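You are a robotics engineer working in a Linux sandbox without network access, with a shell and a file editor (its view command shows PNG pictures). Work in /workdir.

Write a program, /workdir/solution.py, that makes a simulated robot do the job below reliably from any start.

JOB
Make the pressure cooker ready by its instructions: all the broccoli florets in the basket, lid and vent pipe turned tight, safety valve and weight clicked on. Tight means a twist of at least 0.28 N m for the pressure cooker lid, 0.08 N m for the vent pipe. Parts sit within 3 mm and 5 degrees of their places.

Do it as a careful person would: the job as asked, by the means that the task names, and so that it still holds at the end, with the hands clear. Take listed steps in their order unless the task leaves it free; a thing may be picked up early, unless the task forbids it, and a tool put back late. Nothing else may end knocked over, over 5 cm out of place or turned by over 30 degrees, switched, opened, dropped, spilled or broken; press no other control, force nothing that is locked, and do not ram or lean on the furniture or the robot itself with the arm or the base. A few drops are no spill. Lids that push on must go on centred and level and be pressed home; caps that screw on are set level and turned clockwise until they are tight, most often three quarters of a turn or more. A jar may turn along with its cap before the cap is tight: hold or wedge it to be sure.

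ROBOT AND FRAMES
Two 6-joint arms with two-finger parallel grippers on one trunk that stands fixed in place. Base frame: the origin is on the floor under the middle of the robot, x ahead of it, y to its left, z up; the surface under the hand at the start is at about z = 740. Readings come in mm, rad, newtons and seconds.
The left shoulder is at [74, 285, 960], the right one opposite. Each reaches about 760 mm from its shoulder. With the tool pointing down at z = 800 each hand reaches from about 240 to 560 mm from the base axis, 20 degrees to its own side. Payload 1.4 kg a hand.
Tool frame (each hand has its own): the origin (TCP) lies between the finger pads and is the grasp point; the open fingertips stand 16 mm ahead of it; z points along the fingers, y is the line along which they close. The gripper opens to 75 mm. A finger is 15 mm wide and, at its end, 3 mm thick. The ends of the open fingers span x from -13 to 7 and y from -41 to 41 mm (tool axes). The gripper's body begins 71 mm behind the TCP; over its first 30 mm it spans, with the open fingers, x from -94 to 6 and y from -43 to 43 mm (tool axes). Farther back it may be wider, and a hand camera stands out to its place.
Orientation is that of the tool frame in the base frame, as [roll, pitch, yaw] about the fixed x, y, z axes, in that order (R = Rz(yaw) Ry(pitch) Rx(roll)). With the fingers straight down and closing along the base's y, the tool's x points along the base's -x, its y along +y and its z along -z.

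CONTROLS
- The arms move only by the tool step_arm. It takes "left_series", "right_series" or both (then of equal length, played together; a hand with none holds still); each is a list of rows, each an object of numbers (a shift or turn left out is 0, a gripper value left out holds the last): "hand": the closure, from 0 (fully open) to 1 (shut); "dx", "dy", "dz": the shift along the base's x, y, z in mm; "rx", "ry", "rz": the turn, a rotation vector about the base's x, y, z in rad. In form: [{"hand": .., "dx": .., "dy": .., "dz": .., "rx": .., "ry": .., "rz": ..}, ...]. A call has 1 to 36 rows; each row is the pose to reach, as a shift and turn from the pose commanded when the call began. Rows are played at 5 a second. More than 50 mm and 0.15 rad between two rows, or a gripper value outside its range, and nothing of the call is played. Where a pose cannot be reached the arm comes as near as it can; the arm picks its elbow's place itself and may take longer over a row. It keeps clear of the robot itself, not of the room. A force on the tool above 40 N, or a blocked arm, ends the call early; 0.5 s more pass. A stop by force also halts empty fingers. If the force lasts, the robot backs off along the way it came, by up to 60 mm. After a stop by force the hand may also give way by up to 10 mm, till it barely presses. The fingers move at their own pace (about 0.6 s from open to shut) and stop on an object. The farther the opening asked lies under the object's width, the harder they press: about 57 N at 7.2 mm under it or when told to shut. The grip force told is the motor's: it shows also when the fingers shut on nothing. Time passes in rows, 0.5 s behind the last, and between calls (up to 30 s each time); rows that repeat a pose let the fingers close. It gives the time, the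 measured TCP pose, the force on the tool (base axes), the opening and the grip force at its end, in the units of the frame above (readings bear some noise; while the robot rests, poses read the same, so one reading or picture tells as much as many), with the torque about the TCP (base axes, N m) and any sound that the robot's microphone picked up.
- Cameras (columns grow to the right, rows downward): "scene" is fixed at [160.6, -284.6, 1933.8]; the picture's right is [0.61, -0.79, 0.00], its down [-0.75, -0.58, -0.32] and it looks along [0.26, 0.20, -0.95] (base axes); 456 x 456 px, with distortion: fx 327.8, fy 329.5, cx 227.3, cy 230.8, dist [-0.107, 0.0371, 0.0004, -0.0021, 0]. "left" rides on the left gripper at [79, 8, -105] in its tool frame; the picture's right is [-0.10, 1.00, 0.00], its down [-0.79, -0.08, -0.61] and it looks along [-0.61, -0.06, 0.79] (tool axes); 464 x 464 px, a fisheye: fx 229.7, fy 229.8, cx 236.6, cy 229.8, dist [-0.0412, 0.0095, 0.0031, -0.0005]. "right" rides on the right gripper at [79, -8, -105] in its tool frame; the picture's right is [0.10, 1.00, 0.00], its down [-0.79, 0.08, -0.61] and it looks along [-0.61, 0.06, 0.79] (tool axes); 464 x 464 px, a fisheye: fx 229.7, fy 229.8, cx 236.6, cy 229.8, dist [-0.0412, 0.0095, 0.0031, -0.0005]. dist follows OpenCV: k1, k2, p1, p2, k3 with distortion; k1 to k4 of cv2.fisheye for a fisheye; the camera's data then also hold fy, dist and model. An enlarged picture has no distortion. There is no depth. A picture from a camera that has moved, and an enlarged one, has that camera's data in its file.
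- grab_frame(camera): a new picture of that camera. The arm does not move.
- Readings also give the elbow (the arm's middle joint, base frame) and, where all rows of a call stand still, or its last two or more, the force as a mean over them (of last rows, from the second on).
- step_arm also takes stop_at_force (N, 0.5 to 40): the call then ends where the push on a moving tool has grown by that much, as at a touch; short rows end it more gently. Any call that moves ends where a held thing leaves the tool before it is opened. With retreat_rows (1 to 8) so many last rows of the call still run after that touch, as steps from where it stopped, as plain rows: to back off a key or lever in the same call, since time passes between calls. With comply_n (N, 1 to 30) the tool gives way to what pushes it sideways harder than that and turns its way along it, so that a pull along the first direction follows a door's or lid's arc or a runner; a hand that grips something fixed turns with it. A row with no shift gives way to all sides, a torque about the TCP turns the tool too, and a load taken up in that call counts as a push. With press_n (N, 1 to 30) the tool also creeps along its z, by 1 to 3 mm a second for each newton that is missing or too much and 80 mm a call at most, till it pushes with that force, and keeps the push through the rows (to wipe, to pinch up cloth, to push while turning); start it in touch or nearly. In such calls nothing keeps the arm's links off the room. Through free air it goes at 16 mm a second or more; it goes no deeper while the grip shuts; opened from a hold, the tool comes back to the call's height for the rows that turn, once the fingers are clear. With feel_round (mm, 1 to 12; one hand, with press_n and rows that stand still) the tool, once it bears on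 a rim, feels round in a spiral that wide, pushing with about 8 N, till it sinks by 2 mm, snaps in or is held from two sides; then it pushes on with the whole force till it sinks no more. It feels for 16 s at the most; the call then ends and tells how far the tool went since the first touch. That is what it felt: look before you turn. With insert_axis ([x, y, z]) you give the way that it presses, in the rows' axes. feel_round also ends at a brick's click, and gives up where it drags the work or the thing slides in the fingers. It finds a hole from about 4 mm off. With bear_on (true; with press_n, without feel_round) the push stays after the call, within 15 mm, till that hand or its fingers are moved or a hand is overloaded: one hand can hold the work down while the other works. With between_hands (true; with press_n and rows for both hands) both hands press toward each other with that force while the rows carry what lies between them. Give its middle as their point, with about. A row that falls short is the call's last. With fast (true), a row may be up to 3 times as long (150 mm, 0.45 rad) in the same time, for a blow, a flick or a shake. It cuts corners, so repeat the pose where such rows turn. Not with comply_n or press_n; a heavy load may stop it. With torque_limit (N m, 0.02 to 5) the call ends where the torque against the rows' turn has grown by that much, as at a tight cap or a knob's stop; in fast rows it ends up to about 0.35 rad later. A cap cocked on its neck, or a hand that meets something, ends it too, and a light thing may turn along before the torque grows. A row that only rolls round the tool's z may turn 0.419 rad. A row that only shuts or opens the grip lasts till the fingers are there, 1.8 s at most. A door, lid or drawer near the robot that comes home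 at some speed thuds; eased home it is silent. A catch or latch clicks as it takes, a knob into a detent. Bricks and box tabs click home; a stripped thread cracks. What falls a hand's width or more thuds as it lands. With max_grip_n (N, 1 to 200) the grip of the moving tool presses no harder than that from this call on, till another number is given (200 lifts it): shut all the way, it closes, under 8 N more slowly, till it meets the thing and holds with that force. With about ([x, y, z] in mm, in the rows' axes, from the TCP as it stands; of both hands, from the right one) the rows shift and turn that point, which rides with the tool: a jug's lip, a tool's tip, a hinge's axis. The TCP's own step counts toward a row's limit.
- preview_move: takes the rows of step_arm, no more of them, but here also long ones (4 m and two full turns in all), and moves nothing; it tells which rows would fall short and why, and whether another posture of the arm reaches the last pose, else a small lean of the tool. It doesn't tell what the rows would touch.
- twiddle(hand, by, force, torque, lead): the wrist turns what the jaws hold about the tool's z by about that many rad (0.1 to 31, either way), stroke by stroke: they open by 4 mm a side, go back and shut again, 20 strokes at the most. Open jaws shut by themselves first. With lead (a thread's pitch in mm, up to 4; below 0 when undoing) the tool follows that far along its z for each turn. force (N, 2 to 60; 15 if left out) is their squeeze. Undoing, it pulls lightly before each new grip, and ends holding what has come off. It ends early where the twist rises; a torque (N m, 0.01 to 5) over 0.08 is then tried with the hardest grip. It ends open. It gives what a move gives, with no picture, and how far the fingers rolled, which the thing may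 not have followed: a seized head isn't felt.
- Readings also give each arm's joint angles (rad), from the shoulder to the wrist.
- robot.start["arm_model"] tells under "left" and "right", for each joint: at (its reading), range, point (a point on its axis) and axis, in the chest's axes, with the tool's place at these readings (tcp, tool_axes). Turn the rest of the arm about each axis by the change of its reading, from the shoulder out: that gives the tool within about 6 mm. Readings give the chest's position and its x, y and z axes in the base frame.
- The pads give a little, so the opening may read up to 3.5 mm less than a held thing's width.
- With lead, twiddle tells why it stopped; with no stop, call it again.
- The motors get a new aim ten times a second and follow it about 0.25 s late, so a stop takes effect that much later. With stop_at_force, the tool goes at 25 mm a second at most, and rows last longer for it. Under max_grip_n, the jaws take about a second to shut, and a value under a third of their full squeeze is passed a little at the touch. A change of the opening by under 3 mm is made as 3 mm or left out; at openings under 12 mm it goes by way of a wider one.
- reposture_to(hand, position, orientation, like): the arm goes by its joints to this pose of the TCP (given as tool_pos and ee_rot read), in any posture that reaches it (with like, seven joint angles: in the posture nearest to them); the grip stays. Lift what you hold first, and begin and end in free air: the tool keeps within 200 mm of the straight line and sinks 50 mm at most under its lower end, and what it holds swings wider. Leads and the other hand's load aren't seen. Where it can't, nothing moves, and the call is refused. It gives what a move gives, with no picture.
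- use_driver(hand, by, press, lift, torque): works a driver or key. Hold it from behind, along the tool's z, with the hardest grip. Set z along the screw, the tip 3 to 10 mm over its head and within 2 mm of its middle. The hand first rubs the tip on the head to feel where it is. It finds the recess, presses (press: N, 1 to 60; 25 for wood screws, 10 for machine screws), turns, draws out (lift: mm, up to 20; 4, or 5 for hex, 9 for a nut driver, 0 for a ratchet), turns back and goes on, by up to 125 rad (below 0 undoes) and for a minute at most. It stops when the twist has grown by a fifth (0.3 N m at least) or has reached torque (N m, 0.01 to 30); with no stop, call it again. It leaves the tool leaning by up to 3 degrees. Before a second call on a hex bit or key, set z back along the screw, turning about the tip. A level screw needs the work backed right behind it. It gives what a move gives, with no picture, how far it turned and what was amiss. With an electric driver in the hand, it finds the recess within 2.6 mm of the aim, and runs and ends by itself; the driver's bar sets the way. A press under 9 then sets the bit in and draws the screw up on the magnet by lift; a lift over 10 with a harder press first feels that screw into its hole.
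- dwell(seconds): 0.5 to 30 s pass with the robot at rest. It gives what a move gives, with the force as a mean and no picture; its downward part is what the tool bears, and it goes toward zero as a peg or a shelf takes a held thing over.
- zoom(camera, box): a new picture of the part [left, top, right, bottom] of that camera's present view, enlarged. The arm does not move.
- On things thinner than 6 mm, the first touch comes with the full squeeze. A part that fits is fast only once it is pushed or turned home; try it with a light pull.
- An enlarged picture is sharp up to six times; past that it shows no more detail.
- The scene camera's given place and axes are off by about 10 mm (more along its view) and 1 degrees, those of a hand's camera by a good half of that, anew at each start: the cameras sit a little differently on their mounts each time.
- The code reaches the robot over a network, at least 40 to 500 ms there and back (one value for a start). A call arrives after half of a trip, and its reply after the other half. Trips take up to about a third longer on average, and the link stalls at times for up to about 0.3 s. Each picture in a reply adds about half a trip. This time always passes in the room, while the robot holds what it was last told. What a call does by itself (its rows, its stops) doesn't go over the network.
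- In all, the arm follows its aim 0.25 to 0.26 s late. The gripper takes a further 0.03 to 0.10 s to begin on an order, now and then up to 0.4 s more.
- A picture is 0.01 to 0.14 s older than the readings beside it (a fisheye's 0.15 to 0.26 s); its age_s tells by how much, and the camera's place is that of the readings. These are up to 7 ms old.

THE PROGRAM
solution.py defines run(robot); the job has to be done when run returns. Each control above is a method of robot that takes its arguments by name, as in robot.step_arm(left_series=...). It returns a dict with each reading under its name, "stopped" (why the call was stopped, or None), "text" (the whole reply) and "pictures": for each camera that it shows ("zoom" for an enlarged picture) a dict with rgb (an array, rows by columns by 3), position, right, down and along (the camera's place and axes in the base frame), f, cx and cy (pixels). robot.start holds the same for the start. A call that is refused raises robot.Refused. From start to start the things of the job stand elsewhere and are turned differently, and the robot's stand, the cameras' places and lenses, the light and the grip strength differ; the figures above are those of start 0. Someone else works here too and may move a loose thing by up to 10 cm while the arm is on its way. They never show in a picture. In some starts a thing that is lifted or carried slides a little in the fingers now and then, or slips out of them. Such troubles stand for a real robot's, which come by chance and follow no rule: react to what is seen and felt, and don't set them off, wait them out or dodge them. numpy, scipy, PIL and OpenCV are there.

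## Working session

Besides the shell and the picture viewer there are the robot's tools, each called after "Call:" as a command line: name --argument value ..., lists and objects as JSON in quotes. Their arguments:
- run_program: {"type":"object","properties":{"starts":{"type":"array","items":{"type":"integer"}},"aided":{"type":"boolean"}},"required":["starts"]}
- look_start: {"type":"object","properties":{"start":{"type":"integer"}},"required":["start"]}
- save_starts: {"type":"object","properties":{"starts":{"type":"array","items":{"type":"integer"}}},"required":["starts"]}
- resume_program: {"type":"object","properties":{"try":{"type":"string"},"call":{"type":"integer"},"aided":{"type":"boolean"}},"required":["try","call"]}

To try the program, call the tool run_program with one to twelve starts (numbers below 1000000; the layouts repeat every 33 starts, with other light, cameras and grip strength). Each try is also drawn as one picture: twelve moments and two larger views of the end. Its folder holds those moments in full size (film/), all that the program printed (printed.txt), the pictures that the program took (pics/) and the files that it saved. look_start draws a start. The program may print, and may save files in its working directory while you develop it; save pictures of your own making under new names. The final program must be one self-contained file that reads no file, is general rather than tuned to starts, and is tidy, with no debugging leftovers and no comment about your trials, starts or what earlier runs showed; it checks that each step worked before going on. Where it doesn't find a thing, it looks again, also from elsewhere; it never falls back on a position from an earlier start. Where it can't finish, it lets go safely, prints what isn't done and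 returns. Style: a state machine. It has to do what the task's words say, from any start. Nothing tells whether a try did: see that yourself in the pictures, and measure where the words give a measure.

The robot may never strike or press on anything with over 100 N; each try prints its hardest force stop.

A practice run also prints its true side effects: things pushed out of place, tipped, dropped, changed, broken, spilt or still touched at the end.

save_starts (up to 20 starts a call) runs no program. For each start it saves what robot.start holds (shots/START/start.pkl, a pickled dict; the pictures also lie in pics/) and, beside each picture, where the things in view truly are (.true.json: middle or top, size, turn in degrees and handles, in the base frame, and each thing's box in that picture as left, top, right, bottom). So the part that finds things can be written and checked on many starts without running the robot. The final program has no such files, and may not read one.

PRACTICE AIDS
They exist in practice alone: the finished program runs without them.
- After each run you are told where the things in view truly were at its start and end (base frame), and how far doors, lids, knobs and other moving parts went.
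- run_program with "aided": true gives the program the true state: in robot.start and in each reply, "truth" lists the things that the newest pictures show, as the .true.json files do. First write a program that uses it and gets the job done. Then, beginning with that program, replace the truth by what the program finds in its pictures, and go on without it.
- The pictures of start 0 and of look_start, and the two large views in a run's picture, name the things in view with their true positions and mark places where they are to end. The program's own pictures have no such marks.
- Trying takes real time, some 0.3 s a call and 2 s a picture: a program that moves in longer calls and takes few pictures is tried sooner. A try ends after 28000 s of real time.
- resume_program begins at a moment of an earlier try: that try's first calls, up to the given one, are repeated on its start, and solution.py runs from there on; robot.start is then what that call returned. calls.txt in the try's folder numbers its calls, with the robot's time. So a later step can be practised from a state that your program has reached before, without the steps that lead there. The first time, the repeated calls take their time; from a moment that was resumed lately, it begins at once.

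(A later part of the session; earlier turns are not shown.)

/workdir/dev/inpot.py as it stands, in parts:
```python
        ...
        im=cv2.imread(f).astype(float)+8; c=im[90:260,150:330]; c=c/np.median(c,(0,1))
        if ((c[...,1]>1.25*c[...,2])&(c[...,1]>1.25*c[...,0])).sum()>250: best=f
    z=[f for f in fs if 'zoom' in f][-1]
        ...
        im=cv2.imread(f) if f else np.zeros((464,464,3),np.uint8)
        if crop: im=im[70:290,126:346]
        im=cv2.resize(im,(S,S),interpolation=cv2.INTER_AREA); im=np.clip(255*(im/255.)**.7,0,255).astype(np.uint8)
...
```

View /workdir/tmp/a.png

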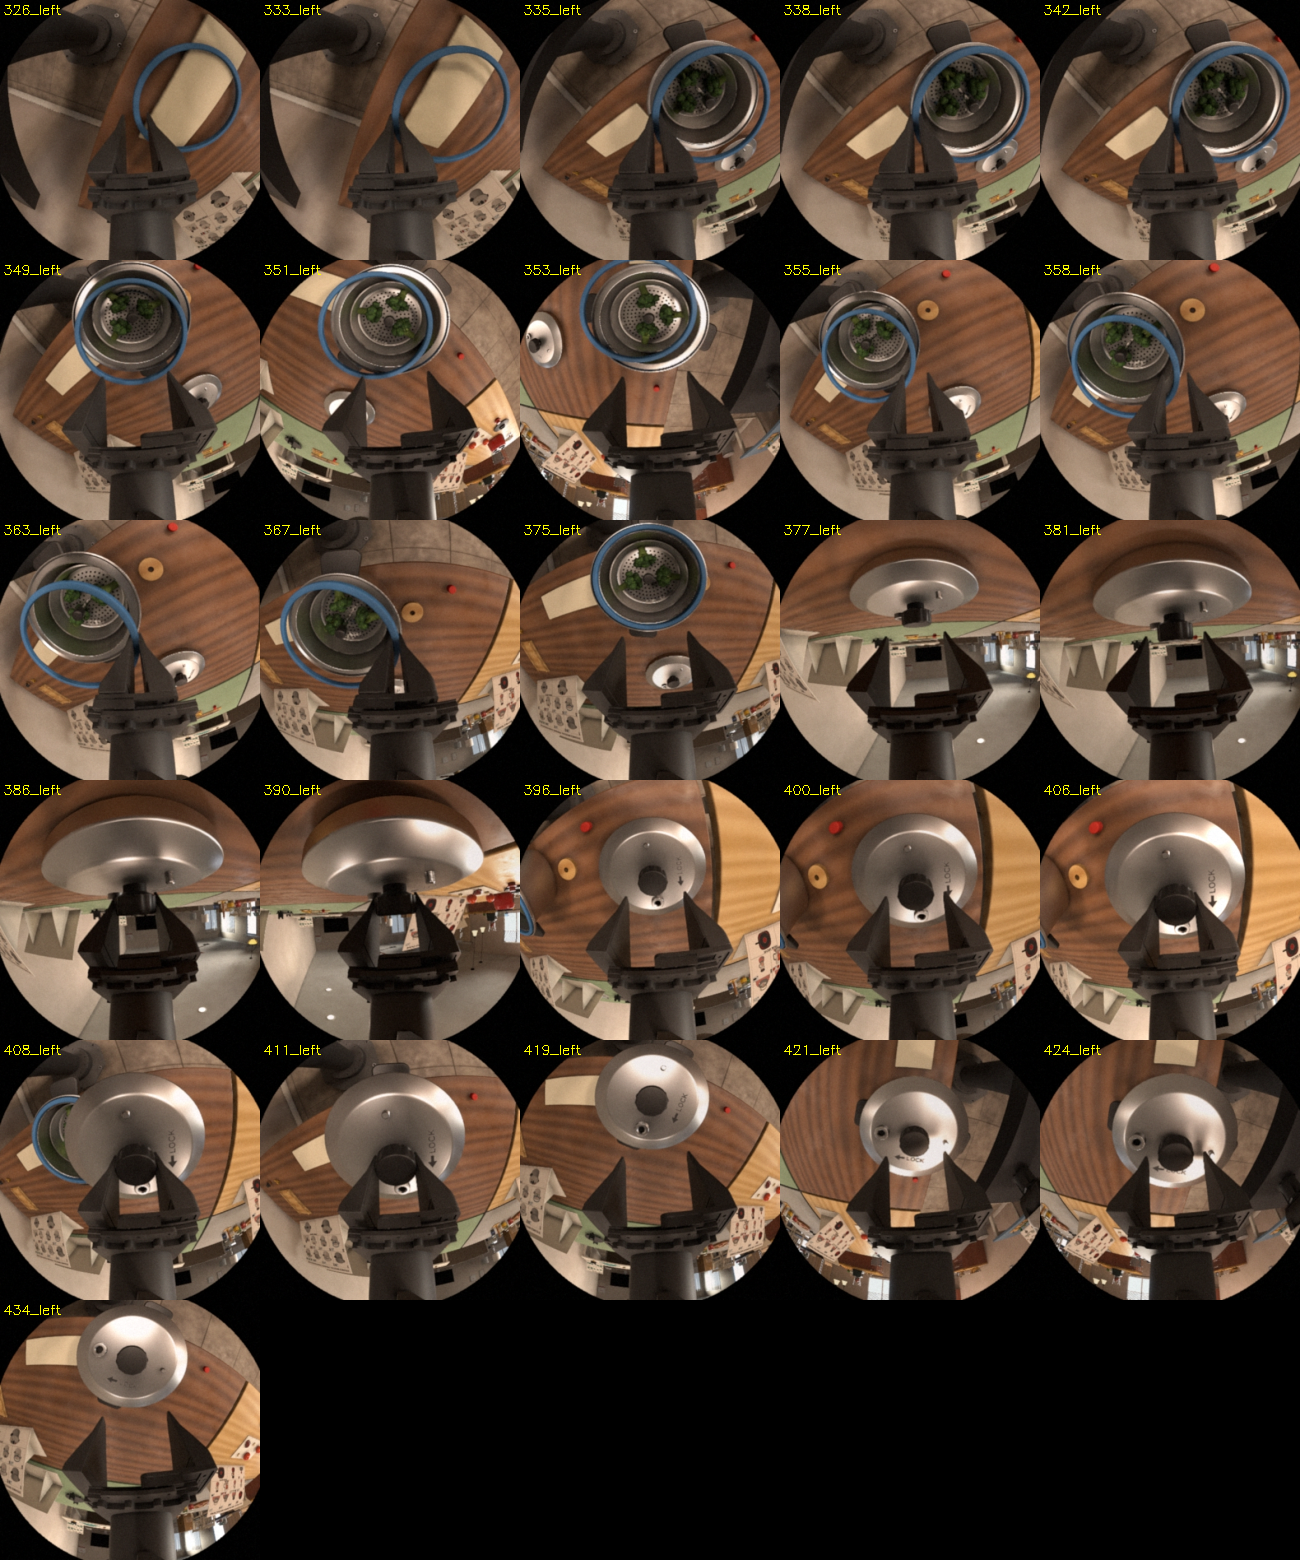

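Call:
run_program --starts '[122,123,124,125,126,127,128,129,130,131,132]'

```text
start 122: the program ran to its end; ended at 918 s after 526 calls; force stops 0; side effects: none; picture: runs/055_start122/film.png
truly, at the start (base frame, mm): pressure cooker pot middle [520.0, 10.0, 797.0], turned -90.0 degrees; steamer trivet middle [380.0, 218.0, 752.0], turned -76.0 degrees; steamer basket middle [380.0, -229.0, 777.0], turned -89.0 degrees; broccoli floret middle [330.0, 85.0, 768.0], turned -90.0 degrees; broccoli floret middle [330.0, 10.0, 769.0], turned -90.0 degrees; broccoli floret middle [332.0, -58.0, 768.0], turned -28.0 degrees; sealing ring middle [570.0, -265.0, 759.0], turned -79.0 degrees; pressure cooker lid middle [553.0, 351.0, 769.0], turned -88.0 degrees; safety valve middle [288.0, 378.0, 750.0], turned -157.0 degrees; vent pipe middle [269.0, -354.0, 748.0], turned 126.0 degrees; pressure weight middle [346.0, -459.0, 756.0], turned -52.0 degrees; valve holder middle [360.0, 360.0, 744.0], turned -90.0 degrees; cream prep board middle [335.0, 10.0, 744.0], turned -90.0 degrees; long drying board middle [570.0, -265.0, 747.0], turned -79.0 degrees
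truly, at the end (base frame, mm): pressure cooker pot middle [401.0, 224.0, 797.0], turned -12.0 degrees; pressure cooker lid middle [401.0, 224.0, 874.0], turned -8.0 degrees; safety valve middle [349.0, 231.0, 882.0], turned 170.0 degrees; vent pipe middle [452.0, 217.0, 887.0], turned 59.0 degrees; pressure weight middle [452.0, 217.0, 903.0], turned 113.0 degrees; valve holder middle [360.0, 360.0, 744.0], turned -90.0 degrees
Done.

start 123: the program ran to its end; ended at 963 s after 565 calls; force stops 0; side effects: none; picture: runs/055_start123/film.png
truly, at the start (base frame, mm): pressure cooker pot middle [712.0, 157.0, 797.0], turned 94.0 degrees; steamer trivet middle [482.0, 318.0, 752.0], turned -65.0 degrees; steamer basket middle [445.0, -122.0, 777.0], turned -92.0 degrees; broccoli floret middle [430.0, 185.0, 768.0], turned -90.0 degrees; broccoli floret middle [472.0, 105.0, 767.0], turned 92.0 degrees; broccoli floret middle [430.0, 35.0, 768.0], turned -90.0 degrees; sealing ring middle [640.0, -270.0, 759.0], turned -86.0 degrees; pressure cooker lid middle [723.0, 507.0, 769.0], turned 156.0 degrees; safety valve middle [517.0, 459.0, 750.0], turned 55.0 degrees; vent pipe middle [414.0, -245.0, 748.0], turned -22.0 degrees; pressure weight middle [568.0, -429.0, 756.0], turned 58.0 degrees; valve holder middle [460.0, 460.0, 744.0], turned -90.0 degrees
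truly, at the end (base frame, mm): pressure cooker pot middle [433.0, 320.0, 797.0], turned 173.0 degrees; pressure cooker lid middle [433.0, 320.0, 874.0], turned 167.0 degrees; safety valve middle [484.0, 308.0, 882.0], turned -144.0 degrees; vent pipe middle [382.0, 331.0, 887.0], turned -110.0 degrees; pressure weight middle [382.0, 331.0, 903.0], turned 145.0 degrees; valve holder middle [460.0, 460.0, 744.0], turned -90.0 degrees
Done.

start 124: the program ran to its end; ended at 1027 s after 534 calls; force stops 0; side effects: none; picture: runs/055_start124/film.png
truly, at the start (base frame, mm): pressure cooker pot middle [470.0, 60.0, 797.0], turned -90.0 degrees; steamer trivet middle [315.0, 265.0, 752.0], turned -68.0 degrees; steamer basket middle [335.0, -140.0, 777.0], turned -90.0 degrees; broccoli floret middle [280.0, 135.0, 768.0], turned -90.0 degrees; broccoli floret middle [309.0, 55.0, 769.0], turned 4.0 degrees; broccoli floret middle [280.0, -15.0, 768.0], turned -90.0 degrees; sealing ring middle [484.0, -316.0, 759.0], turned -85.0 degrees; pressure cooker lid middle [612.0, 380.0, 769.0], turned 138.0 degrees; safety valve middle [427.0, 525.0, 750.0], turned 150.0 degrees; vent pipe middle [330.0, -275.0, 748.0], turned -109.0 degrees; pressure weight middle [253.0, -343.0, 756.0], turned -94.0 degrees; valve holder middle [310.0, 410.0, 744.0], turned -90.0 degrees; cream prep board middle [285.0, 60.0, 744.0], turned -90.0 degrees; long drying board middle [484.0, -316.0, 747.0], turned -85.0 degrees; instruction leaflet middle [716.0, -167.0, 873.0], turned -91.0 degrees
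truly, at the end (base frame, mm): pressure cooker pot middle [417.0, 259.0, 797.0], turned -5.0 degrees; pressure cooker lid middle [417.0, 259.0, 874.0], turned -169.0 degrees; safety valve middle [468.0, 268.0, 882.0], turned 171.0 degrees; vent pipe middle [366.0, 249.0, 887.0], turned 24.0 degrees; pressure weight middle [366.0, 249.0, 903.0], turned 36.0 degrees; valve holder middle [310.0, 410.0, 744.0], turned -90.0 degrees; long drying board middle [484.0, -316.0, 747.0], turned -85.0 degrees
Done.

start 125: the program ran to its end; ended at 1045 s after 588 calls; force stops 0; side effects: none; picture: runs/055_start125/film.png
truly, at the start (base frame, mm): pressure cooker pot middle [570.0, 110.0, 797.0], turned -90.0 degrees; steamer trivet middle [435.0, 332.0, 752.0], turned -82.0 degrees; steamer basket middle [435.0, -90.0, 777.0], turned -90.0 degrees; broccoli floret middle [380.0, 185.0, 768.0], turned -90.0 degrees; broccoli floret middle [346.0, 105.0, 767.0], turned -26.0 degrees; broccoli floret middle [357.0, 34.0, 768.0], turned -176.0 degrees; sealing ring middle [643.0, -171.0, 759.0], turned -62.0 degrees; pressure cooker lid middle [644.0, 494.0, 769.0], turned -95.0 degrees; safety valve middle [446.0, 609.0, 750.0], turned -17.0 degrees; vent pipe middle [445.0, -261.0, 748.0], turned -155.0 degrees; pressure weight middle [334.0, -292.0, 756.0], turned 20.0 degrees; cream prep board middle [385.0, 110.0, 744.0], turned -90.0 degrees; valve holder middle [410.0, 460.0, 744.0], turned -90.0 degrees
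truly, at the end (base frame, mm): pressure cooker pot middle [384.0, 349.0, 797.0], turned -162.0 degrees; pressure cooker lid middle [384.0, 349.0, 874.0], turned 57.0 degrees; safety valve middle [356.0, 306.0, 882.0], turned 92.0 degrees; vent pipe middle [413.0, 393.0, 887.0], turned 121.0 degrees; pressure weight middle [413.0, 393.0, 903.0], turned -137.0 degrees; valve holder middle [410.0, 460.0, 744.0], turned -90.0 degrees
Done.

start 126: the program ran to its end; ended at 933 s after 508 calls; force stops 0; side effects: none; picture: runs/055_start126/film.png
truly, at the start (base frame, mm): pressure cooker pot middle [520.0, 10.0, 797.0], turned -90.0 degrees; steamer trivet middle [381.0, 214.0, 752.0], turned -67.0 degrees; steamer basket middle [346.0, -207.0, 777.0], turned -91.0 degrees; broccoli floret middle [321.0, 83.0, 768.0], turned -88.0 degrees; broccoli floret middle [346.0, 10.0, 769.0], turned 93.0 degrees; broccoli floret middle [327.0, -67.0, 768.0], turned -88.0 degrees; sealing ring middle [540.0, -345.0, 759.0], turned -90.0 degrees; pressure cooker lid middle [631.0, 382.0, 769.0], turned -84.0 degrees; safety valve middle [370.0, 445.0, 750.0], turned -25.0 degrees; vent pipe middle [289.0, -367.0, 748.0], turned 117.0 degrees; pressure weight middle [384.0, -407.0, 756.0], turned 76.0 degrees; cream prep board middle [329.0, 8.0, 744.0], turned -88.0 degrees; long drying board middle [540.0, -345.0, 747.0], turned -90.0 degrees; valve holder middle [360.0, 360.0, 744.0], turned -90.0 degrees
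truly, at the end (base frame, mm): pressure cooker pot middle [415.0, 244.0, 797.0], turned -5.0 degrees; pressure cooker lid middle [415.0, 244.0, 874.0], turned 89.0 degrees; safety valve middle [414.0, 192.0, 882.0], turned -78.0 degrees; vent pipe middle [417.0, 296.0, 887.0], turned 13.0 degrees; pressure weight middle [417.0, 296.0, 903.0], turned -124.0 degrees; valve holder middle [360.0, 360.0, 744.0], turned -90.0 degrees; long drying board middle [540.0, -345.0, 747.0], turned -90.0 degrees
Done.

start 127: the program ran to its end; ended at 1011 s after 533 calls; force stops 0; side effects: none; picture: runs/055_start127/film.png
truly, at the start (base frame, mm): pressure cooker pot middle [620.0, 10.0, 797.0], turned -90.0 degrees; steamer trivet middle [491.0, 214.0, 752.0], turned -68.0 degrees; steamer basket middle [485.0, -190.0, 777.0], turned -90.0 degrees; broccoli floret middle [447.0, 83.0, 768.0], turned -91.0 degrees; broccoli floret middle [431.0, 10.0, 769.0], turned 125.0 degrees; broccoli floret middle [470.0, -68.0, 768.0], turned -79.0 degrees; sealing ring middle [559.0, -388.0, 759.0], turned -71.0 degrees; pressure cooker lid middle [643.0, 266.0, 769.0], turned -100.0 degrees; safety valve middle [392.0, 378.0, 750.0], turned -93.0 degrees; vent pipe middle [371.0, -225.0, 748.0], turned -163.0 degrees; pressure weight middle [374.0, -339.0, 756.0], turned 45.0 degrees; valve holder middle [460.0, 360.0, 744.0], turned -90.0 degrees; cream prep board middle [451.0, 9.0, 744.0], turned -91.0 degrees; long drying board middle [559.0, -388.0, 747.0], turned -71.0 degrees
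truly, at the end (base frame, mm): pressure cooker pot middle [434.0, 211.0, 797.0], turned -13.0 degrees; pressure cooker lid middle [434.0, 211.0, 874.0], turned -159.0 degrees; safety valve middle [482.0, 230.0, 882.0], turned -31.0 degrees; vent pipe middle [386.0, 192.0, 887.0], turned -117.0 degrees; pressure weight middle [386.0, 192.0, 903.0], turned -14.0 degrees; valve holder middle [460.0, 360.0, 744.0], turned -90.0 degrees; long drying board middle [559.0, -388.0, 747.0], turned -71.0 degrees
Done.

start 128: the program ran to its end; ended at 1184 s after 599 calls; force stops 0; side effects: none; picture: runs/055_start128/film.png
truly, at the start (base frame, mm): pressure cooker pot middle [552.0, 151.0, 797.0], turned -95.0 degrees; steamer trivet middle [345.0, 322.0, 752.0], turned -78.0 degrees; steamer basket middle [306.0, -120.0, 777.0], turned 5.0 degrees; broccoli floret middle [280.0, 185.0, 768.0], turned -90.0 degrees; broccoli floret middle [280.0, 110.0, 769.0], turned -90.0 degrees; broccoli floret middle [270.0, 22.0, 768.0], turned 48.0 degrees; sealing ring middle [507.0, -235.0, 759.0], turned -89.0 degrees; pressure cooker lid middle [591.0, 457.0, 769.0], turned -103.0 degrees; safety valve middle [408.0, 442.0, 750.0], turned 99.0 degrees; vent pipe middle [318.0, -279.0, 748.0], turned -166.0 degrees; pressure weight middle [329.0, -359.0, 756.0], turned 63.0 degrees; cream prep board middle [285.0, 110.0, 744.0], turned -90.0 degrees; valve holder middle [310.0, 460.0, 744.0], turned -90.0 degrees; long drying board middle [507.0, -235.0, 747.0], turned -89.0 degrees
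truly, at the end (base frame, mm): pressure cooker pot middle [432.0, 276.0, 797.0], turned -175.0 degrees; pressure cooker lid middle [432.0, 276.0, 874.0], turned 149.0 degrees; safety valve middle [477.0, 249.0, 882.0], turned -23.0 degrees; vent pipe middle [388.0, 304.0, 887.0], turned 33.0 degrees; pressure weight middle [388.0, 304.0, 903.0], turned -169.0 degrees; valve holder middle [310.0, 460.0, 744.0], turned -90.0 degrees; long drying board middle [507.0, -235.0, 747.0], turned -89.0 degrees; cream prep board middle [284.0, 111.0, 744.0], turned -90.0 degrees
Trouble: the left arm was stopped: stopped in row 13 (left hand): the held thing left the tool; the commanded pose is now the measured one.
Trouble: the floret is not in the basket.
Trouble: the left arm was stopped: stopped in row 10 (left hand): the held thing left the tool; the commanded pose is now the measured one.
Done.

start 129: the program ran to its end; ended at 1109 s after 607 calls; force stops 0; side effects: none; picture: runs/055_start129/film.png
truly, at the start (base frame, mm): pressure cooker pot middle [670.0, 10.0, 797.0], turned -90.0 degrees; steamer trivet middle [533.0, 212.0, 752.0], turned -82.0 degrees; steamer basket middle [517.0, -235.0, 777.0], turned -88.0 degrees; broccoli floret middle [480.0, 85.0, 768.0], turned -90.0 degrees; broccoli floret middle [441.0, 10.0, 764.0], turned 107.0 degrees; broccoli floret middle [480.0, -65.0, 768.0], turned -90.0 degrees; sealing ring middle [720.0, -392.0, 759.0], turned -77.0 degrees; pressure cooker lid middle [747.0, 353.0, 769.0], turned -40.0 degrees; safety valve middle [449.0, 345.0, 750.0], turned 149.0 degrees; vent pipe middle [574.0, -366.0, 748.0], turned 154.0 degrees; pressure weight middle [495.0, -388.0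, 756.0], turned -163.0 degrees; valve holder middle [510.0, 360.0, 744.0], turned -90.0 degrees
truly, at the end (base frame, mm): pressure cooker pot middle [478.0, 246.0, 797.0], turned -6.0 degrees; pressure cooker lid middle [478.0, 246.0, 874.0], turned -169.0 degrees; safety valve middle [529.0, 256.0, 882.0], turned -122.0 degrees; vent pipe middle [427.0, 236.0, 887.0], turned 57.0 degrees; pressure weight middle [427.0, 236.0, 903.0], turned 156.0 degrees
Done.

start 130: the program ran to its end; ended at 1025 s after 546 calls; force stops 0; side effects: none; picture: runs/055_start130/film.png
truly, at the start (base frame, mm): pressure cooker pot middle [723.0, 243.0, 797.0], turned -78.0 degrees; steamer trivet middle [436.0, 361.0, 752.0], turned -74.0 degrees; steamer basket middle [416.0, -68.0, 777.0], turned -87.0 degrees; broccoli floret middle [452.0, 233.0, 768.0], turned -88.0 degrees; broccoli floret middle [456.0, 158.0, 769.0], turned -88.0 degrees; broccoli floret middle [482.0, 91.0, 768.0], turned -123.0 degrees; sealing ring middle [620.0, -230.0, 759.0], turned -100.0 degrees; pressure cooker lid middle [667.0, 542.0, 769.0], turned 8.0 degrees; safety valve middle [407.0, 570.0, 750.0], turned -6.0 degrees; vent pipe middle [397.0, -238.0, 748.0], turned -57.0 degrees; pressure weight middle [353.0, -293.0, 756.0], turned -100.0 degrees; cream prep board middle [460.0, 158.0, 744.0], turned -88.0 degrees; valve holder middle [410.0, 510.0, 744.0], turned -90.0 degrees
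truly, at the end (base frame, mm): pressure cooker pot middle [386.0, 397.0, 797.0], turned -161.0 degrees; pressure cooker lid middle [386.0, 397.0, 874.0], turned -75.0 degrees; safety valve middle [373.0, 447.0, 882.0], turned 16.0 degrees; vent pipe middle [400.0, 346.0, 887.0], turned -82.0 degrees; pressure weight middle [400.0, 346.0, 903.0], turned -49.0 degrees; long drying board middle [620.0, -230.0, 747.0], turned -100.0 degrees
Trouble: the left arm was stopped: stopped in row 5 (left hand): the held thing left the tool; the commanded pose is now the measured one.
Done.

start 131: the program ran to its end; ended at 998 s after 516 calls; force stops 0; side effects: none; picture: runs/055_start131/film.png
truly, at the start (base frame, mm): pressure cooker pot middle [565.0, 3.0, 797.0], turned -94.0 degrees; steamer trivet middle [380.0, 210.0, 752.0], turned -70.0 degrees; steamer basket middle [359.0, -188.0, 777.0], turned -87.0 degrees; broccoli floret middle [330.0, 85.0, 768.0], turned -90.0 degrees; broccoli floret middle [277.0, 7.0, 761.0], turned 177.0 degrees; broccoli floret middle [284.0, -67.0, 763.0], turned -111.0 degrees; sealing ring middle [551.0, -321.0, 759.0], turned -91.0 degrees; pressure cooker lid middle [629.0, 313.0, 769.0], turned -62.0 degrees; safety valve middle [414.0, 408.0, 750.0], turned -16.0 degrees; vent pipe middle [286.0, -340.0, 748.0], turned -133.0 degrees; pressure weight middle [368.0, -425.0, 756.0], turned 114.0 degrees; valve holder middle [360.0, 360.0, 744.0], turned -90.0 degrees; cream prep board middle [335.0, 10.0, 744.0], turned -90.0 degrees; long drying board middle [551.0, -321.0, 747.0], turned -91.0 degrees
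truly, at the end (base frame, mm): pressure cooker pot middle [417.0, 243.0, 797.0], turned -3.0 degrees; pressure cooker lid middle [417.0, 243.0, 874.0], turned -44.0 degrees; safety valve middle [380.0, 280.0, 882.0], turned -60.0 degrees; vent pipe middle [455.0, 207.0, 887.0], turned -60.0 degrees; pressure weight middle [455.0, 207.0, 903.0], turned 142.0 degrees; valve holder middle [360.0, 360.0, 744.0], turned -90.0 degrees; long drying board middle [551.0, -321.0, 747.0], turned -91.0 degrees
Done.

start 132: the program ran to its end; ended at 1203 s after 606 calls; force stops 0; side effects: none; picture: runs/055_start132/film.png
truly, at the start (base frame, mm): pressure cooker pot middle [632.0, 84.0, 797.0], turned -95.0 degrees; steamer trivet middle [430.0, 215.0, 752.0], turned -81.0 degrees; steamer basket middle [385.0, -190.0, 777.0], turned -90.0 degrees; broccoli floret middle [330.0, 85.0, 768.0], turned -90.0 degrees; broccoli floret middle [265.0, -39.0, 759.0], turned -173.0 degrees; broccoli floret middle [359.0, -73.0, 768.0], turned -64.0 degrees; sealing ring middle [502.0, -374.0, 759.0], turned -96.0 degrees; pressure cooker lid middle [571.0, 404.0, 769.0], turned -68.0 degrees; safety valve middle [292.0, 248.0, 750.0], turned 51.0 degrees; vent pipe middle [304.0, -307.0, 748.0], turned -84.0 degrees; pressure weight middle [401.0, -542.0, 756.0], turned -161.0 degrees; valve holder middle [360.0, 360.0, 744.0], turned -90.0 degrees; cream prep board middle [335.0, 10.0, 744.0], turned -90.0 degrees; long drying board middle [502.0, -374.0, 747.0], turned -96.0 degrees
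truly, at the end (base frame, mm): pressure cooker pot middle [418.0, 237.0, 797.0], turned -11.0 degrees; pressure cooker lid middle [418.0, 237.0, 874.0], turned 72.0 degrees; safety valve middle [402.0, 187.0, 882.0], turned 7.0 degrees; vent pipe middle [434.0, 286.0, 887.0], turned -44.0 degrees; pressure weight middle [434.0, 286.0, 903.0], turned -156.0 degrees; valve holder middle [360.0, 360.0, 744.0], turned -90.0 degrees; long drying board middle [502.0, -374.0, 747.0], turned -96.0 degrees
Done.
```

```bash
cd /workdir; sed -i 's/>250: best=f/>120: best=f/; s/im\[70:290,126:346\]/im[10:250,116:356]/' dev/inpot.py; python3 dev/inpot.py 055
```

```text
(no output)
```

View /workdir/tmp/a.png

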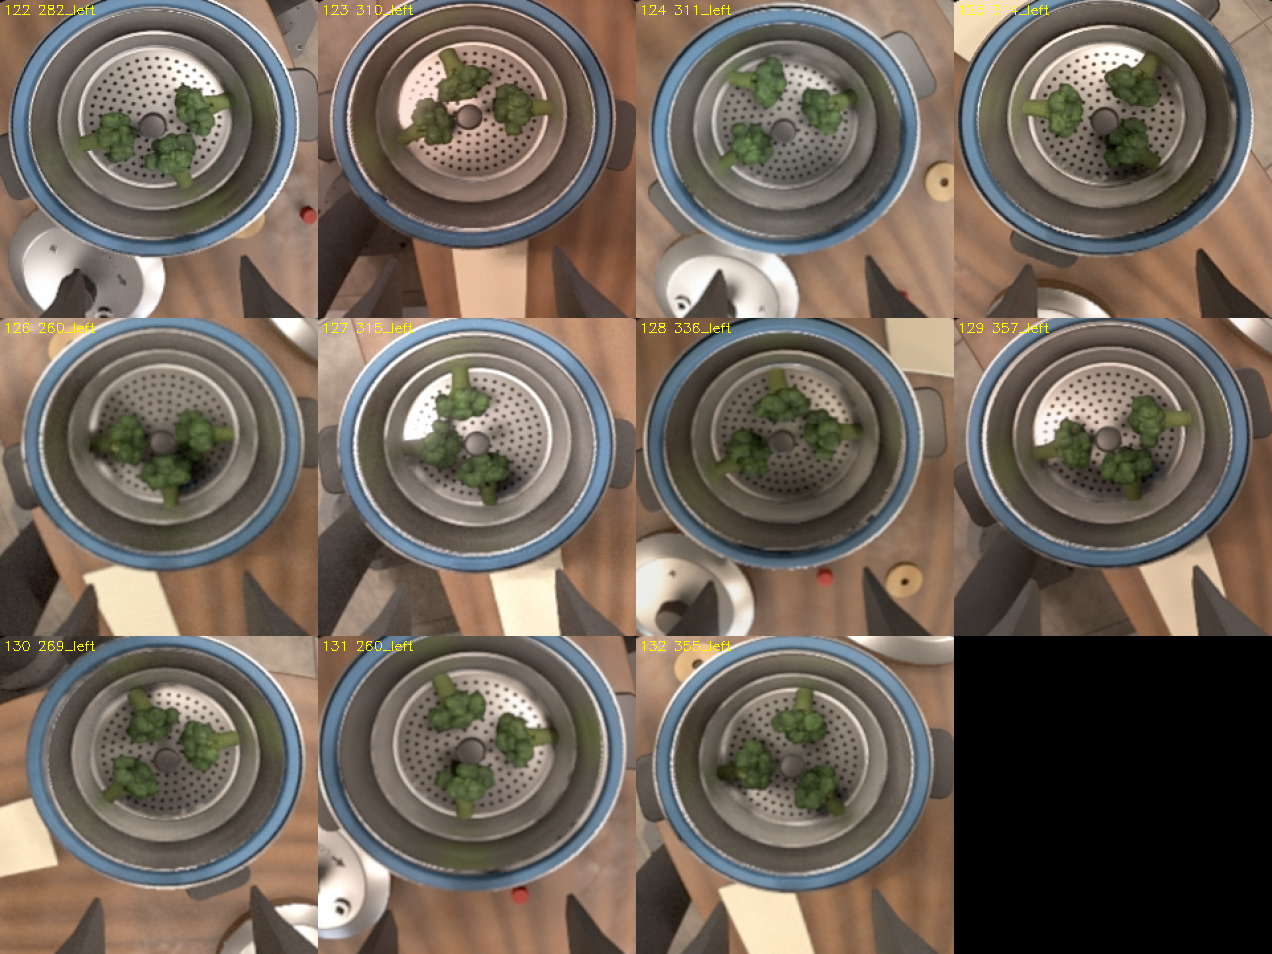

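Call:
run_program --starts '[133,134,135,136,137,138,139,140,141,142,308]'

```text
start 133: the program ran to its end; ended at 1546 s after 785 calls; force stops 0; side effects: none; picture: runs/056_start133/film.png
truly, at the start (base frame, mm): pressure cooker pot middle [620.0, 10.0, 797.0], turned -90.0 degrees; steamer trivet middle [479.0, 215.0, 752.0], turned -69.0 degrees; steamer basket middle [485.0, -190.0, 777.0], turned -90.0 degrees; broccoli floret middle [430.0, 85.0, 768.0], turned -90.0 degrees; broccoli floret middle [430.0, 10.0, 769.0], turned -90.0 degrees; broccoli floret middle [423.0, -71.0, 768.0], turned -18.0 degrees; sealing ring middle [658.0, -318.0, 759.0], turned -89.0 degrees; pressure cooker lid middle [740.0, 280.0, 769.0], turned -162.0 degrees; safety valve middle [466.0, 430.0, 750.0], turned -24.0 degrees; vent pipe middle [486.0, -396.0, 748.0], turned 150.0 degrees; pressure weight middle [431.0, -359.0, 756.0], turned -26.0 degrees; valve holder middle [460.0, 360.0, 744.0], turned -90.0 degrees
truly, at the end (base frame, mm): pressure cooker pot middle [425.0, 239.0, 797.0], turned -14.0 degrees; pressure cooker lid middle [425.0, 239.0, 874.0], turned 6.0 degrees; safety valve middle [374.0, 233.0, 882.0], turned -41.0 degrees; vent pipe middle [477.0, 244.0, 887.0], turned -20.0 degrees; pressure weight middle [477.0, 244.0, 903.0], turned 54.0 degrees
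Trouble: the lid lay askew.
Done.

start 134: the program ran to its end; ended at 1170 s after 607 calls; force stops 0; side effects: none; picture: runs/056_start134/film.png
truly, at the start (base frame, mm): pressure cooker pot middle [629.0, 102.0, 797.0], turned -88.0 degrees; steamer trivet middle [443.0, 353.0, 752.0], turned -79.0 degrees; steamer basket middle [404.0, -78.0, 777.0], turned -93.0 degrees; broccoli floret middle [380.0, 235.0, 768.0], turned -90.0 degrees; broccoli floret middle [380.0, 160.0, 769.0], turned -90.0 degrees; broccoli floret middle [380.0, 85.0, 768.0], turned -90.0 degrees; sealing ring middle [628.0, -197.0, 759.0], turned -92.0 degrees; pressure cooker lid middle [745.0, 378.0, 769.0], turned -98.0 degrees; safety valve middle [362.0, 582.0, 750.0], turned -175.0 degrees; vent pipe middle [361.0, -196.0, 748.0], turned -21.0 degrees; pressure weight middle [447.0, -274.0, 756.0], turned 107.0 degrees; cream prep board middle [385.0, 160.0, 744.0], turned -90.0 degrees
truly, at the end (base frame, mm): pressure cooker pot middle [399.0, 401.0, 797.0], turned -164.0 degrees; pressure cooker lid middle [399.0, 401.0, 874.0], turned 63.0 degrees; safety valve middle [375.0, 354.0, 882.0], turned -173.0 degrees; vent pipe middle [423.0, 447.0, 887.0], turned -112.0 degrees; pressure weight middle [423.0, 447.0, 903.0], turned -66.0 degrees; valve holder middle [410.0, 510.0, 744.0], turned -90.0 degrees; cream prep board middle [385.0, 160.0, 744.0], turned -90.0 degrees
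Trouble: the fingers missed the vent pipe.
Trouble: the fingers missed the vent pipe.
Done.

start 135: the program ran to its end; ended at 999 s after 563 calls; force stops 0; side effects: none; picture: runs/056_start135/film.png
truly, at the start (base frame, mm): pressure cooker pot middle [520.0, 160.0, 797.0], turned -90.0 degrees; steamer trivet middle [417.0, 362.0, 752.0], turned -73.0 degrees; steamer basket middle [362.0, -50.0, 777.0], turned -89.0 degrees; broccoli floret middle [330.0, 235.0, 768.0], turned -90.0 degrees; broccoli floret middle [330.0, 160.0, 769.0], turned -90.0 degrees; broccoli floret middle [313.0, 81.0, 768.0], turned -159.0 degrees; sealing ring middle [557.0, -228.0, 759.0], turned -83.0 degrees; pressure cooker lid middle [668.0, 444.0, 769.0], turned -66.0 degrees; safety valve middle [494.0, 583.0, 750.0], turned 83.0 degrees; vent pipe middle [505.0, -37.0, 748.0], turned -71.0 degrees; pressure weight middle [388.0, -223.0, 756.0], turned 3.0 degrees; cream prep board middle [335.0, 160.0, 744.0], turned -90.0 degrees; valve holder middle [360.0, 510.0, 744.0], turned -90.0 degrees; long drying board middle [557.0, -228.0, 747.0], turned -83.0 degrees
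truly, at the end (base frame, mm): pressure cooker pot middle [409.0, 387.0, 797.0], turned -157.0 degrees; pressure cooker lid middle [409.0, 387.0, 874.0], turned 107.0 degrees; safety valve middle [424.0, 337.0, 882.0], turned -79.0 degrees; vent pipe middle [394.0, 437.0, 887.0], turned 62.0 degrees; pressure weight middle [394.0, 437.0, 903.0], turned 179.0 degrees; valve holder middle [360.0, 510.0, 744.0], turned -90.0 degrees; long drying board middle [557.0, -229.0, 747.0], turned -83.0 degrees; cream prep board middle [335.0, 160.0, 744.0], turned -90.0 degrees
Done.

start 136: the program ran to its end; ended at 1154 s after 577 calls; force stops 0; side effects: none; picture: runs/056_start136/film.png
truly, at the start (base frame, mm): pressure cooker pot middle [520.0, 60.0, 797.0], turned -90.0 degrees; steamer trivet middle [377.0, 272.0, 752.0], turned -78.0 degrees; steamer basket middle [373.0, -147.0, 777.0], turned -89.0 degrees; broccoli floret middle [330.0, 135.0, 768.0], turned -90.0 degrees; broccoli floret middle [276.0, 70.0, 764.0], turned 106.0 degrees; broccoli floret middle [345.0, -25.0, 768.0], turned -169.0 degrees; sealing ring middle [586.0, -204.0, 759.0], turned -75.0 degrees; pressure cooker lid middle [720.0, 348.0, 769.0], turned 140.0 degrees; safety valve middle [522.0, 322.0, 750.0], turned 68.0 degrees; vent pipe middle [405.0, -336.0, 748.0], turned -108.0 degrees; pressure weight middle [353.0, -319.0, 756.0], turned 45.0 degrees; cream prep board middle [335.0, 60.0, 744.0], turned -90.0 degrees; long drying board middle [586.0, -204.0, 747.0], turned -75.0 degrees; valve holder middle [360.0, 410.0, 744.0], turned -90.0 degrees
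truly, at the end (base frame, mm): pressure cooker pot middle [417.0, 288.0, 797.0], turned -172.0 degrees; pressure cooker lid middle [417.0, 288.0, 874.0], turned 59.0 degrees; safety valve middle [390.0, 243.0, 882.0], turned 56.0 degrees; vent pipe middle [443.0, 332.0, 888.0], turned 76.0 degrees; pressure weight middle [443.0, 332.0, 903.0], turned -105.0 degrees; valve holder middle [360.0, 410.0, 744.0], turned -90.0 degrees
Trouble: the left arm was stopped: it fell short by 24 mm.
Done.

start 137: the program ran to its end; ended at 955 s after 561 calls; force stops 0; side effects: none; picture: runs/056_start137/film.png
truly, at the start (base frame, mm): pressure cooker pot middle [562.0, 63.0, 797.0], turned -93.0 degrees; steamer trivet middle [380.0, 260.0, 752.0], turned -70.0 degrees; steamer basket middle [385.0, -140.0, 777.0], turned -90.0 degrees; broccoli floret middle [330.0, 135.0, 768.0], turned -90.0 degrees; broccoli floret middle [330.0, 60.0, 769.0], turned -90.0 degrees; broccoli floret middle [300.0, -15.0, 767.0], turned -26.0 degrees; sealing ring middle [518.0, -307.0, 759.0], turned -98.0 degrees; pressure cooker lid middle [540.0, 392.0, 769.0], turned -47.0 degrees; safety valve middle [313.0, 466.0, 750.0], turned 87.0 degrees; vent pipe middle [360.0, -265.0, 748.0], turned 21.0 degrees; pressure weight middle [343.0, -316.0, 756.0], turned -169.0 degrees; valve holder middle [360.0, 410.0, 744.0], turned -90.0 degrees; cream prep board middle [335.0, 60.0, 744.0], turned -90.0 degrees; long drying board middle [518.0, -307.0, 747.0], turned -98.0 degrees
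truly, at the end (base frame, mm): pressure cooker pot middle [432.0, 287.0, 797.0], turned -176.0 degrees; pressure cooker lid middle [432.0, 287.0, 874.0], turned -139.0 degrees; safety valve middle [471.0, 321.0, 882.0], turned 135.0 degrees; vent pipe middle [393.0, 253.0, 887.0], turned -104.0 degrees; pressure weight middle [393.0, 253.0, 903.0], turned -70.0 degrees; valve holder middle [360.0, 410.0, 744.0], turned -90.0 degrees; long drying board middle [518.0, -307.0, 747.0], turned -98.0 degrees
Done.

start 138: the program ran to its end; ended at 1319 s after 612 calls; force stops 0; side effects: none; picture: runs/056_start138/film.png
truly, at the start (base frame, mm): pressure cooker pot middle [626.0, 8.0, 797.0], turned -95.0 degrees; steamer trivet middle [469.0, 339.0, 752.0], turned -180.0 degrees; steamer basket middle [435.0, -90.0, 777.0], turned -90.0 degrees; broccoli floret middle [379.0, 182.0, 768.0], turned -76.0 degrees; broccoli floret middle [398.0, 109.0, 769.0], turned -76.0 degrees; broccoli floret middle [416.0, 37.0, 768.0], turned -76.0 degrees; sealing ring middle [567.0, -273.0, 759.0], turned -105.0 degrees; pressure cooker lid middle [754.0, 295.0, 769.0], turned -107.0 degrees; safety valve middle [580.0, 349.0, 750.0], turned 143.0 degrees; vent pipe middle [390.0, -226.0, 748.0], turned 68.0 degrees; pressure weight middle [419.0, -361.0, 756.0], turned 45.0 degrees; valve holder middle [410.0, 460.0, 744.0], turned -90.0 degrees; cream prep board middle [402.0, 111.0, 744.0], turned -76.0 degrees; long drying board middle [567.0, -273.0, 747.0], turned -105.0 degrees
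truly, at the end (base frame, mm): pressure cooker pot middle [427.0, 352.0, 797.0], turned -163.0 degrees; pressure cooker lid middle [427.0, 352.0, 874.0], turned 63.0 degrees; safety valve middle [403.0, 306.0, 882.0], turned 87.0 degrees; vent pipe middle [451.0, 398.0, 887.0], turned 6.0 degrees; pressure weight middle [451.0, 398.0, 903.0], turned 32.0 degrees; valve holder middle [410.0, 460.0, 744.0], turned -90.0 degrees; long drying board middle [567.0, -274.0, 747.0], turned -105.0 degrees
Done.

start 139: the program ran to its end; ended at 1366 s after 790 calls; force stops 0; side effects: none; picture: runs/056_start139/film.png
truly, at the start (base frame, mm): pressure cooker pot middle [620.0, 160.0, 797.0], turned -90.0 degrees; steamer trivet middle [508.0, 383.0, 752.0], turned -85.0 degrees; steamer basket middle [485.0, -40.0, 777.0], turned -90.0 degrees; broccoli floret middle [430.0, 235.0, 768.0], turned -90.0 degrees; broccoli floret middle [430.0, 160.0, 769.0], turned -90.0 degrees; broccoli floret middle [412.0, 84.0, 768.0], turned -36.0 degrees; sealing ring middle [574.0, -219.0, 759.0], turned -84.0 degrees; pressure cooker lid middle [665.0, 478.0, 769.0], turned -56.0 degrees; safety valve middle [398.0, 560.0, 750.0], turned -125.0 degrees; vent pipe middle [420.0, -239.0, 748.0], turned -170.0 degrees; pressure weight middle [378.0, -192.0, 756.0], turned -21.0 degrees; valve holder middle [460.0, 510.0, 744.0], turned -90.0 degrees; cream prep board middle [435.0, 160.0, 744.0], turned -90.0 degrees; long drying board middle [574.0, -219.0, 747.0], turned -84.0 degrees
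truly, at the end (base frame, mm): pressure cooker pot middle [426.0, 411.0, 797.0], turned -154.0 degrees; pressure cooker lid middle [426.0, 411.0, 874.0], turned 4.0 degrees; safety valve middle [374.0, 407.0, 882.0], turned -145.0 degrees; vent pipe middle [478.0, 415.0, 887.0], turned -66.0 degrees; pressure weight middle [478.0, 415.0, 903.0], turned -83.0 degrees; valve holder middle [460.0, 510.0, 744.0], turned -90.0 degrees; long drying board middle [574.0, -219.0, 747.0], turned -85.0 degrees
Done.

start 140: the program ran to its end; ended at 1212 s after 617 calls; force stops 0; side effects: none; picture: runs/056_start140/film.png
truly, at the start (base frame, mm): pressure cooker pot middle [520.0, 10.0, 797.0], turned -90.0 degrees; steamer trivet middle [389.0, 207.0, 752.0], turned -74.0 degrees; steamer basket middle [431.0, -194.0, 777.0], turned -88.0 degrees; broccoli floret middle [330.0, 85.0, 768.0], turned -90.0 degrees; broccoli floret middle [329.0, 0.0, 769.0], turned 171.0 degrees; broccoli floret middle [330.0, -65.0, 768.0], turned -90.0 degrees; sealing ring middle [537.0, -376.0, 759.0], turned -93.0 degrees; pressure cooker lid middle [646.0, 339.0, 769.0], turned 67.0 degrees; safety valve middle [371.0, 356.0, 751.0], turned -68.0 degrees; vent pipe middle [395.0, -352.0, 748.0], turned -13.0 degrees; pressure weight middle [321.0, -392.0, 756.0], turned -96.0 degrees; cream prep board middle [335.0, 10.0, 744.0], turned -90.0 degrees; long drying board middle [537.0, -376.0, 747.0], turned -93.0 degrees; valve holder middle [371.0, 356.0, 744.0], turned -68.0 degrees
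truly, at the end (base frame, mm): pressure cooker pot middle [412.0, 248.0, 797.0], turned -3.0 degrees; pressure cooker lid middle [412.0, 248.0, 874.0], turned 164.0 degrees; safety valve middle [462.0, 233.0, 882.0], turned -158.0 degrees; vent pipe middle [362.0, 262.0, 888.0], turned 26.0 degrees; pressure weight middle [362.0, 262.0, 903.0], turned 30.0 degrees; valve holder middle [370.0, 356.0, 744.0], turned -68.0 degrees; long drying board middle [537.0, -376.0, 747.0], turned -93.0 degrees
Done.

start 141: the program ran to its end; ended at 1052 s after 539 calls; force stops 0; side effects: none; picture: runs/056_start141/film.png
truly, at the start (base frame, mm): pressure cooker pot middle [570.0, 10.0, 797.0], turned -90.0 degrees; steamer trivet middle [430.0, 210.0, 752.0], turned -70.0 degrees; steamer basket middle [435.0, -190.0, 777.0], turned -90.0 degrees; broccoli floret middle [365.0, 79.0, 768.0], turned -90.0 degrees; broccoli floret middle [365.0, 4.0, 769.0], turned -90.0 degrees; broccoli floret middle [365.0, -71.0, 768.0], turned -90.0 degrees; sealing ring middle [587.0, -361.0, 759.0], turned -89.0 degrees; pressure cooker lid middle [671.0, 343.0, 769.0], turned -40.0 degrees; safety valve middle [351.0, 377.0, 750.0], turned -7.0 degrees; vent pipe middle [397.0, -333.0, 748.0], turned -175.0 degrees; pressure weight middle [449.0, -391.0, 756.0], turned -154.0 degrees; cream prep board middle [370.0, 4.0, 744.0], turned -90.0 degrees; valve holder middle [410.0, 360.0, 744.0], turned -90.0 degrees; long drying board middle [587.0, -361.0, 747.0], turned -89.0 degrees
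truly, at the end (base frame, mm): pressure cooker pot middle [418.0, 239.0, 797.0], turned -4.0 degrees; pressure cooker lid middle [418.0, 239.0, 874.0], turned -106.0 degrees; safety valve middle [432.0, 289.0, 882.0], turned -9.0 degrees; vent pipe middle [404.0, 189.0, 887.0], turned 169.0 degrees; pressure weight middle [404.0, 189.0, 903.0], turned -131.0 degrees; valve holder middle [410.0, 360.0, 744.0], turned -90.0 degrees
Done.

start 142: the program ran to its end; ended at 1081 s after 553 calls; force stops 0; side effects: none; picture: runs/056_start142/film.png
truly, at the start (base frame, mm): pressure cooker pot middle [478.0, 98.0, 797.0], turned 178.0 degrees; steamer trivet middle [325.0, 311.0, 752.0], turned -71.0 degrees; steamer basket middle [297.0, -121.0, 777.0], turned -94.0 degrees; broccoli floret middle [271.0, 182.0, 768.0], turned -90.0 degrees; broccoli floret middle [272.0, 107.0, 769.0], turned -90.0 degrees; broccoli floret middle [272.0, 32.0, 768.0], turned -90.0 degrees; sealing ring middle [513.0, -219.0, 759.0], turned -76.0 degrees; pressure cooker lid middle [543.0, 340.0, 769.0], turned -70.0 degrees; safety valve middle [227.0, 453.0, 750.0], turned -38.0 degrees; vent pipe middle [338.0, -234.0, 748.0], turned -5.0 degrees; pressure weight middle [333.0, -318.0, 756.0], turned -5.0 degrees; cream prep board middle [276.0, 107.0, 744.0], turned -90.0 degrees; long drying board middle [513.0, -219.0, 747.0], turned -76.0 degrees; valve holder middle [310.0, 460.0, 744.0], turned -90.0 degrees
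truly, at the end (base frame, mm): pressure cooker pot middle [421.0, 292.0, 797.0], turned 179.0 degrees; pressure cooker lid middle [421.0, 292.0, 874.0], turned 119.0 degrees; safety valve middle [446.0, 246.0, 882.0], turned 178.0 degrees; vent pipe middle [396.0, 338.0, 888.0], turned -104.0 degrees; pressure weight middle [396.0, 338.0, 903.0], turned 12.0 degrees; valve holder middle [310.0, 460.0, 744.0], turned -90.0 degrees; long drying board middle [513.0, -219.0, 747.0], turned -76.0 degrees; cream prep board middle [276.0, 107.0, 744.0], turned -90.0 degrees
Done.

start 308: the program ran to its end; ended at 1058 s after 616 calls; force stops 0; side effects: none; picture: runs/056_start308/film.png
truly, at the start (base frame, mm): pressure cooker pot middle [620.0, 60.0, 797.0], turned -90.0 degrees; steamer trivet middle [554.0, 275.0, 752.0], turned -93.0 degrees; steamer basket middle [474.0, -146.0, 777.0], turned -90.0 degrees; broccoli floret middle [430.0, 135.0, 768.0], turned -90.0 degrees; broccoli floret middle [430.0, 60.0, 769.0], turned -90.0 degrees; broccoli floret middle [430.0, -15.0, 768.0], turned -90.0 degrees; sealing ring middle [653.0, -333.0, 759.0], turned -84.0 degrees; pressure cooker lid middle [790.0, 476.0, 769.0], turned 52.0 degrees; safety valve middle [513.0, 461.0, 750.0], turned 28.0 degrees; vent pipe middle [445.0, -260.0, 748.0], turned 116.0 degrees; pressure weight middle [456.0, -341.0, 756.0], turned -167.0 degrees; valve holder middle [460.0, 410.0, 744.0], turned -90.0 degrees
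truly, at the end (base frame, mm): pressure cooker pot middle [419.0, 290.0, 797.0], turned -9.0 degrees; pressure cooker lid middle [419.0, 290.0, 874.0], turned -129.0 degrees; safety valve middle [451.0, 330.0, 882.0], turned -167.0 degrees; vent pipe middle [386.0, 249.0, 888.0], turned -83.0 degrees; pressure weight middle [386.0, 249.0, 903.0], turned -124.0 degrees
Done.
```

```bash
cd /workdir; cmp solution.py keep/clean_v3.py && cmp solution.py runs/056_start308/solution.py && echo same; python3 dev/inpot.py 056; for d in runs/05[456]_start*; do echo "$(basename $d): $(cut -c1-60 $d/printed.txt | tr '\n' '|')"; done | grep Trouble
```

```text
same
054_start111: Trouble: the left arm was stopped: stopped in row 5 (left ha|Trouble: the right arm was stopped: stopped in row 5 (right |Trouble: the left arm was stopped: stopped in row 5 (left ha|Done.|
054_start118: Trouble: there is no way to take the lid.|Trouble: the left arm finds no clear way.|Done.|
054_start120: Trouble: the pot is not where it was.|Trouble: the pot is not where it was.|Done.|
055_start128: Trouble: the left arm was stopped: stopped in row 13 (left h|Trouble: the floret is not in the basket.|Trouble: the left arm was stopped: stopped in row 10 (left h|Done.|
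055_start130: Trouble: the left arm was stopped: stopped in row 5 (left ha|Done.|
056_start133: Trouble: the lid lay askew.|Done.|
056_start134: Trouble: the fingers missed the vent pipe.|Trouble: the fingers missed the vent pipe.|Done.|
056_start136: Trouble: the left arm was stopped: it fell short by 24 mm.|Done.|
```

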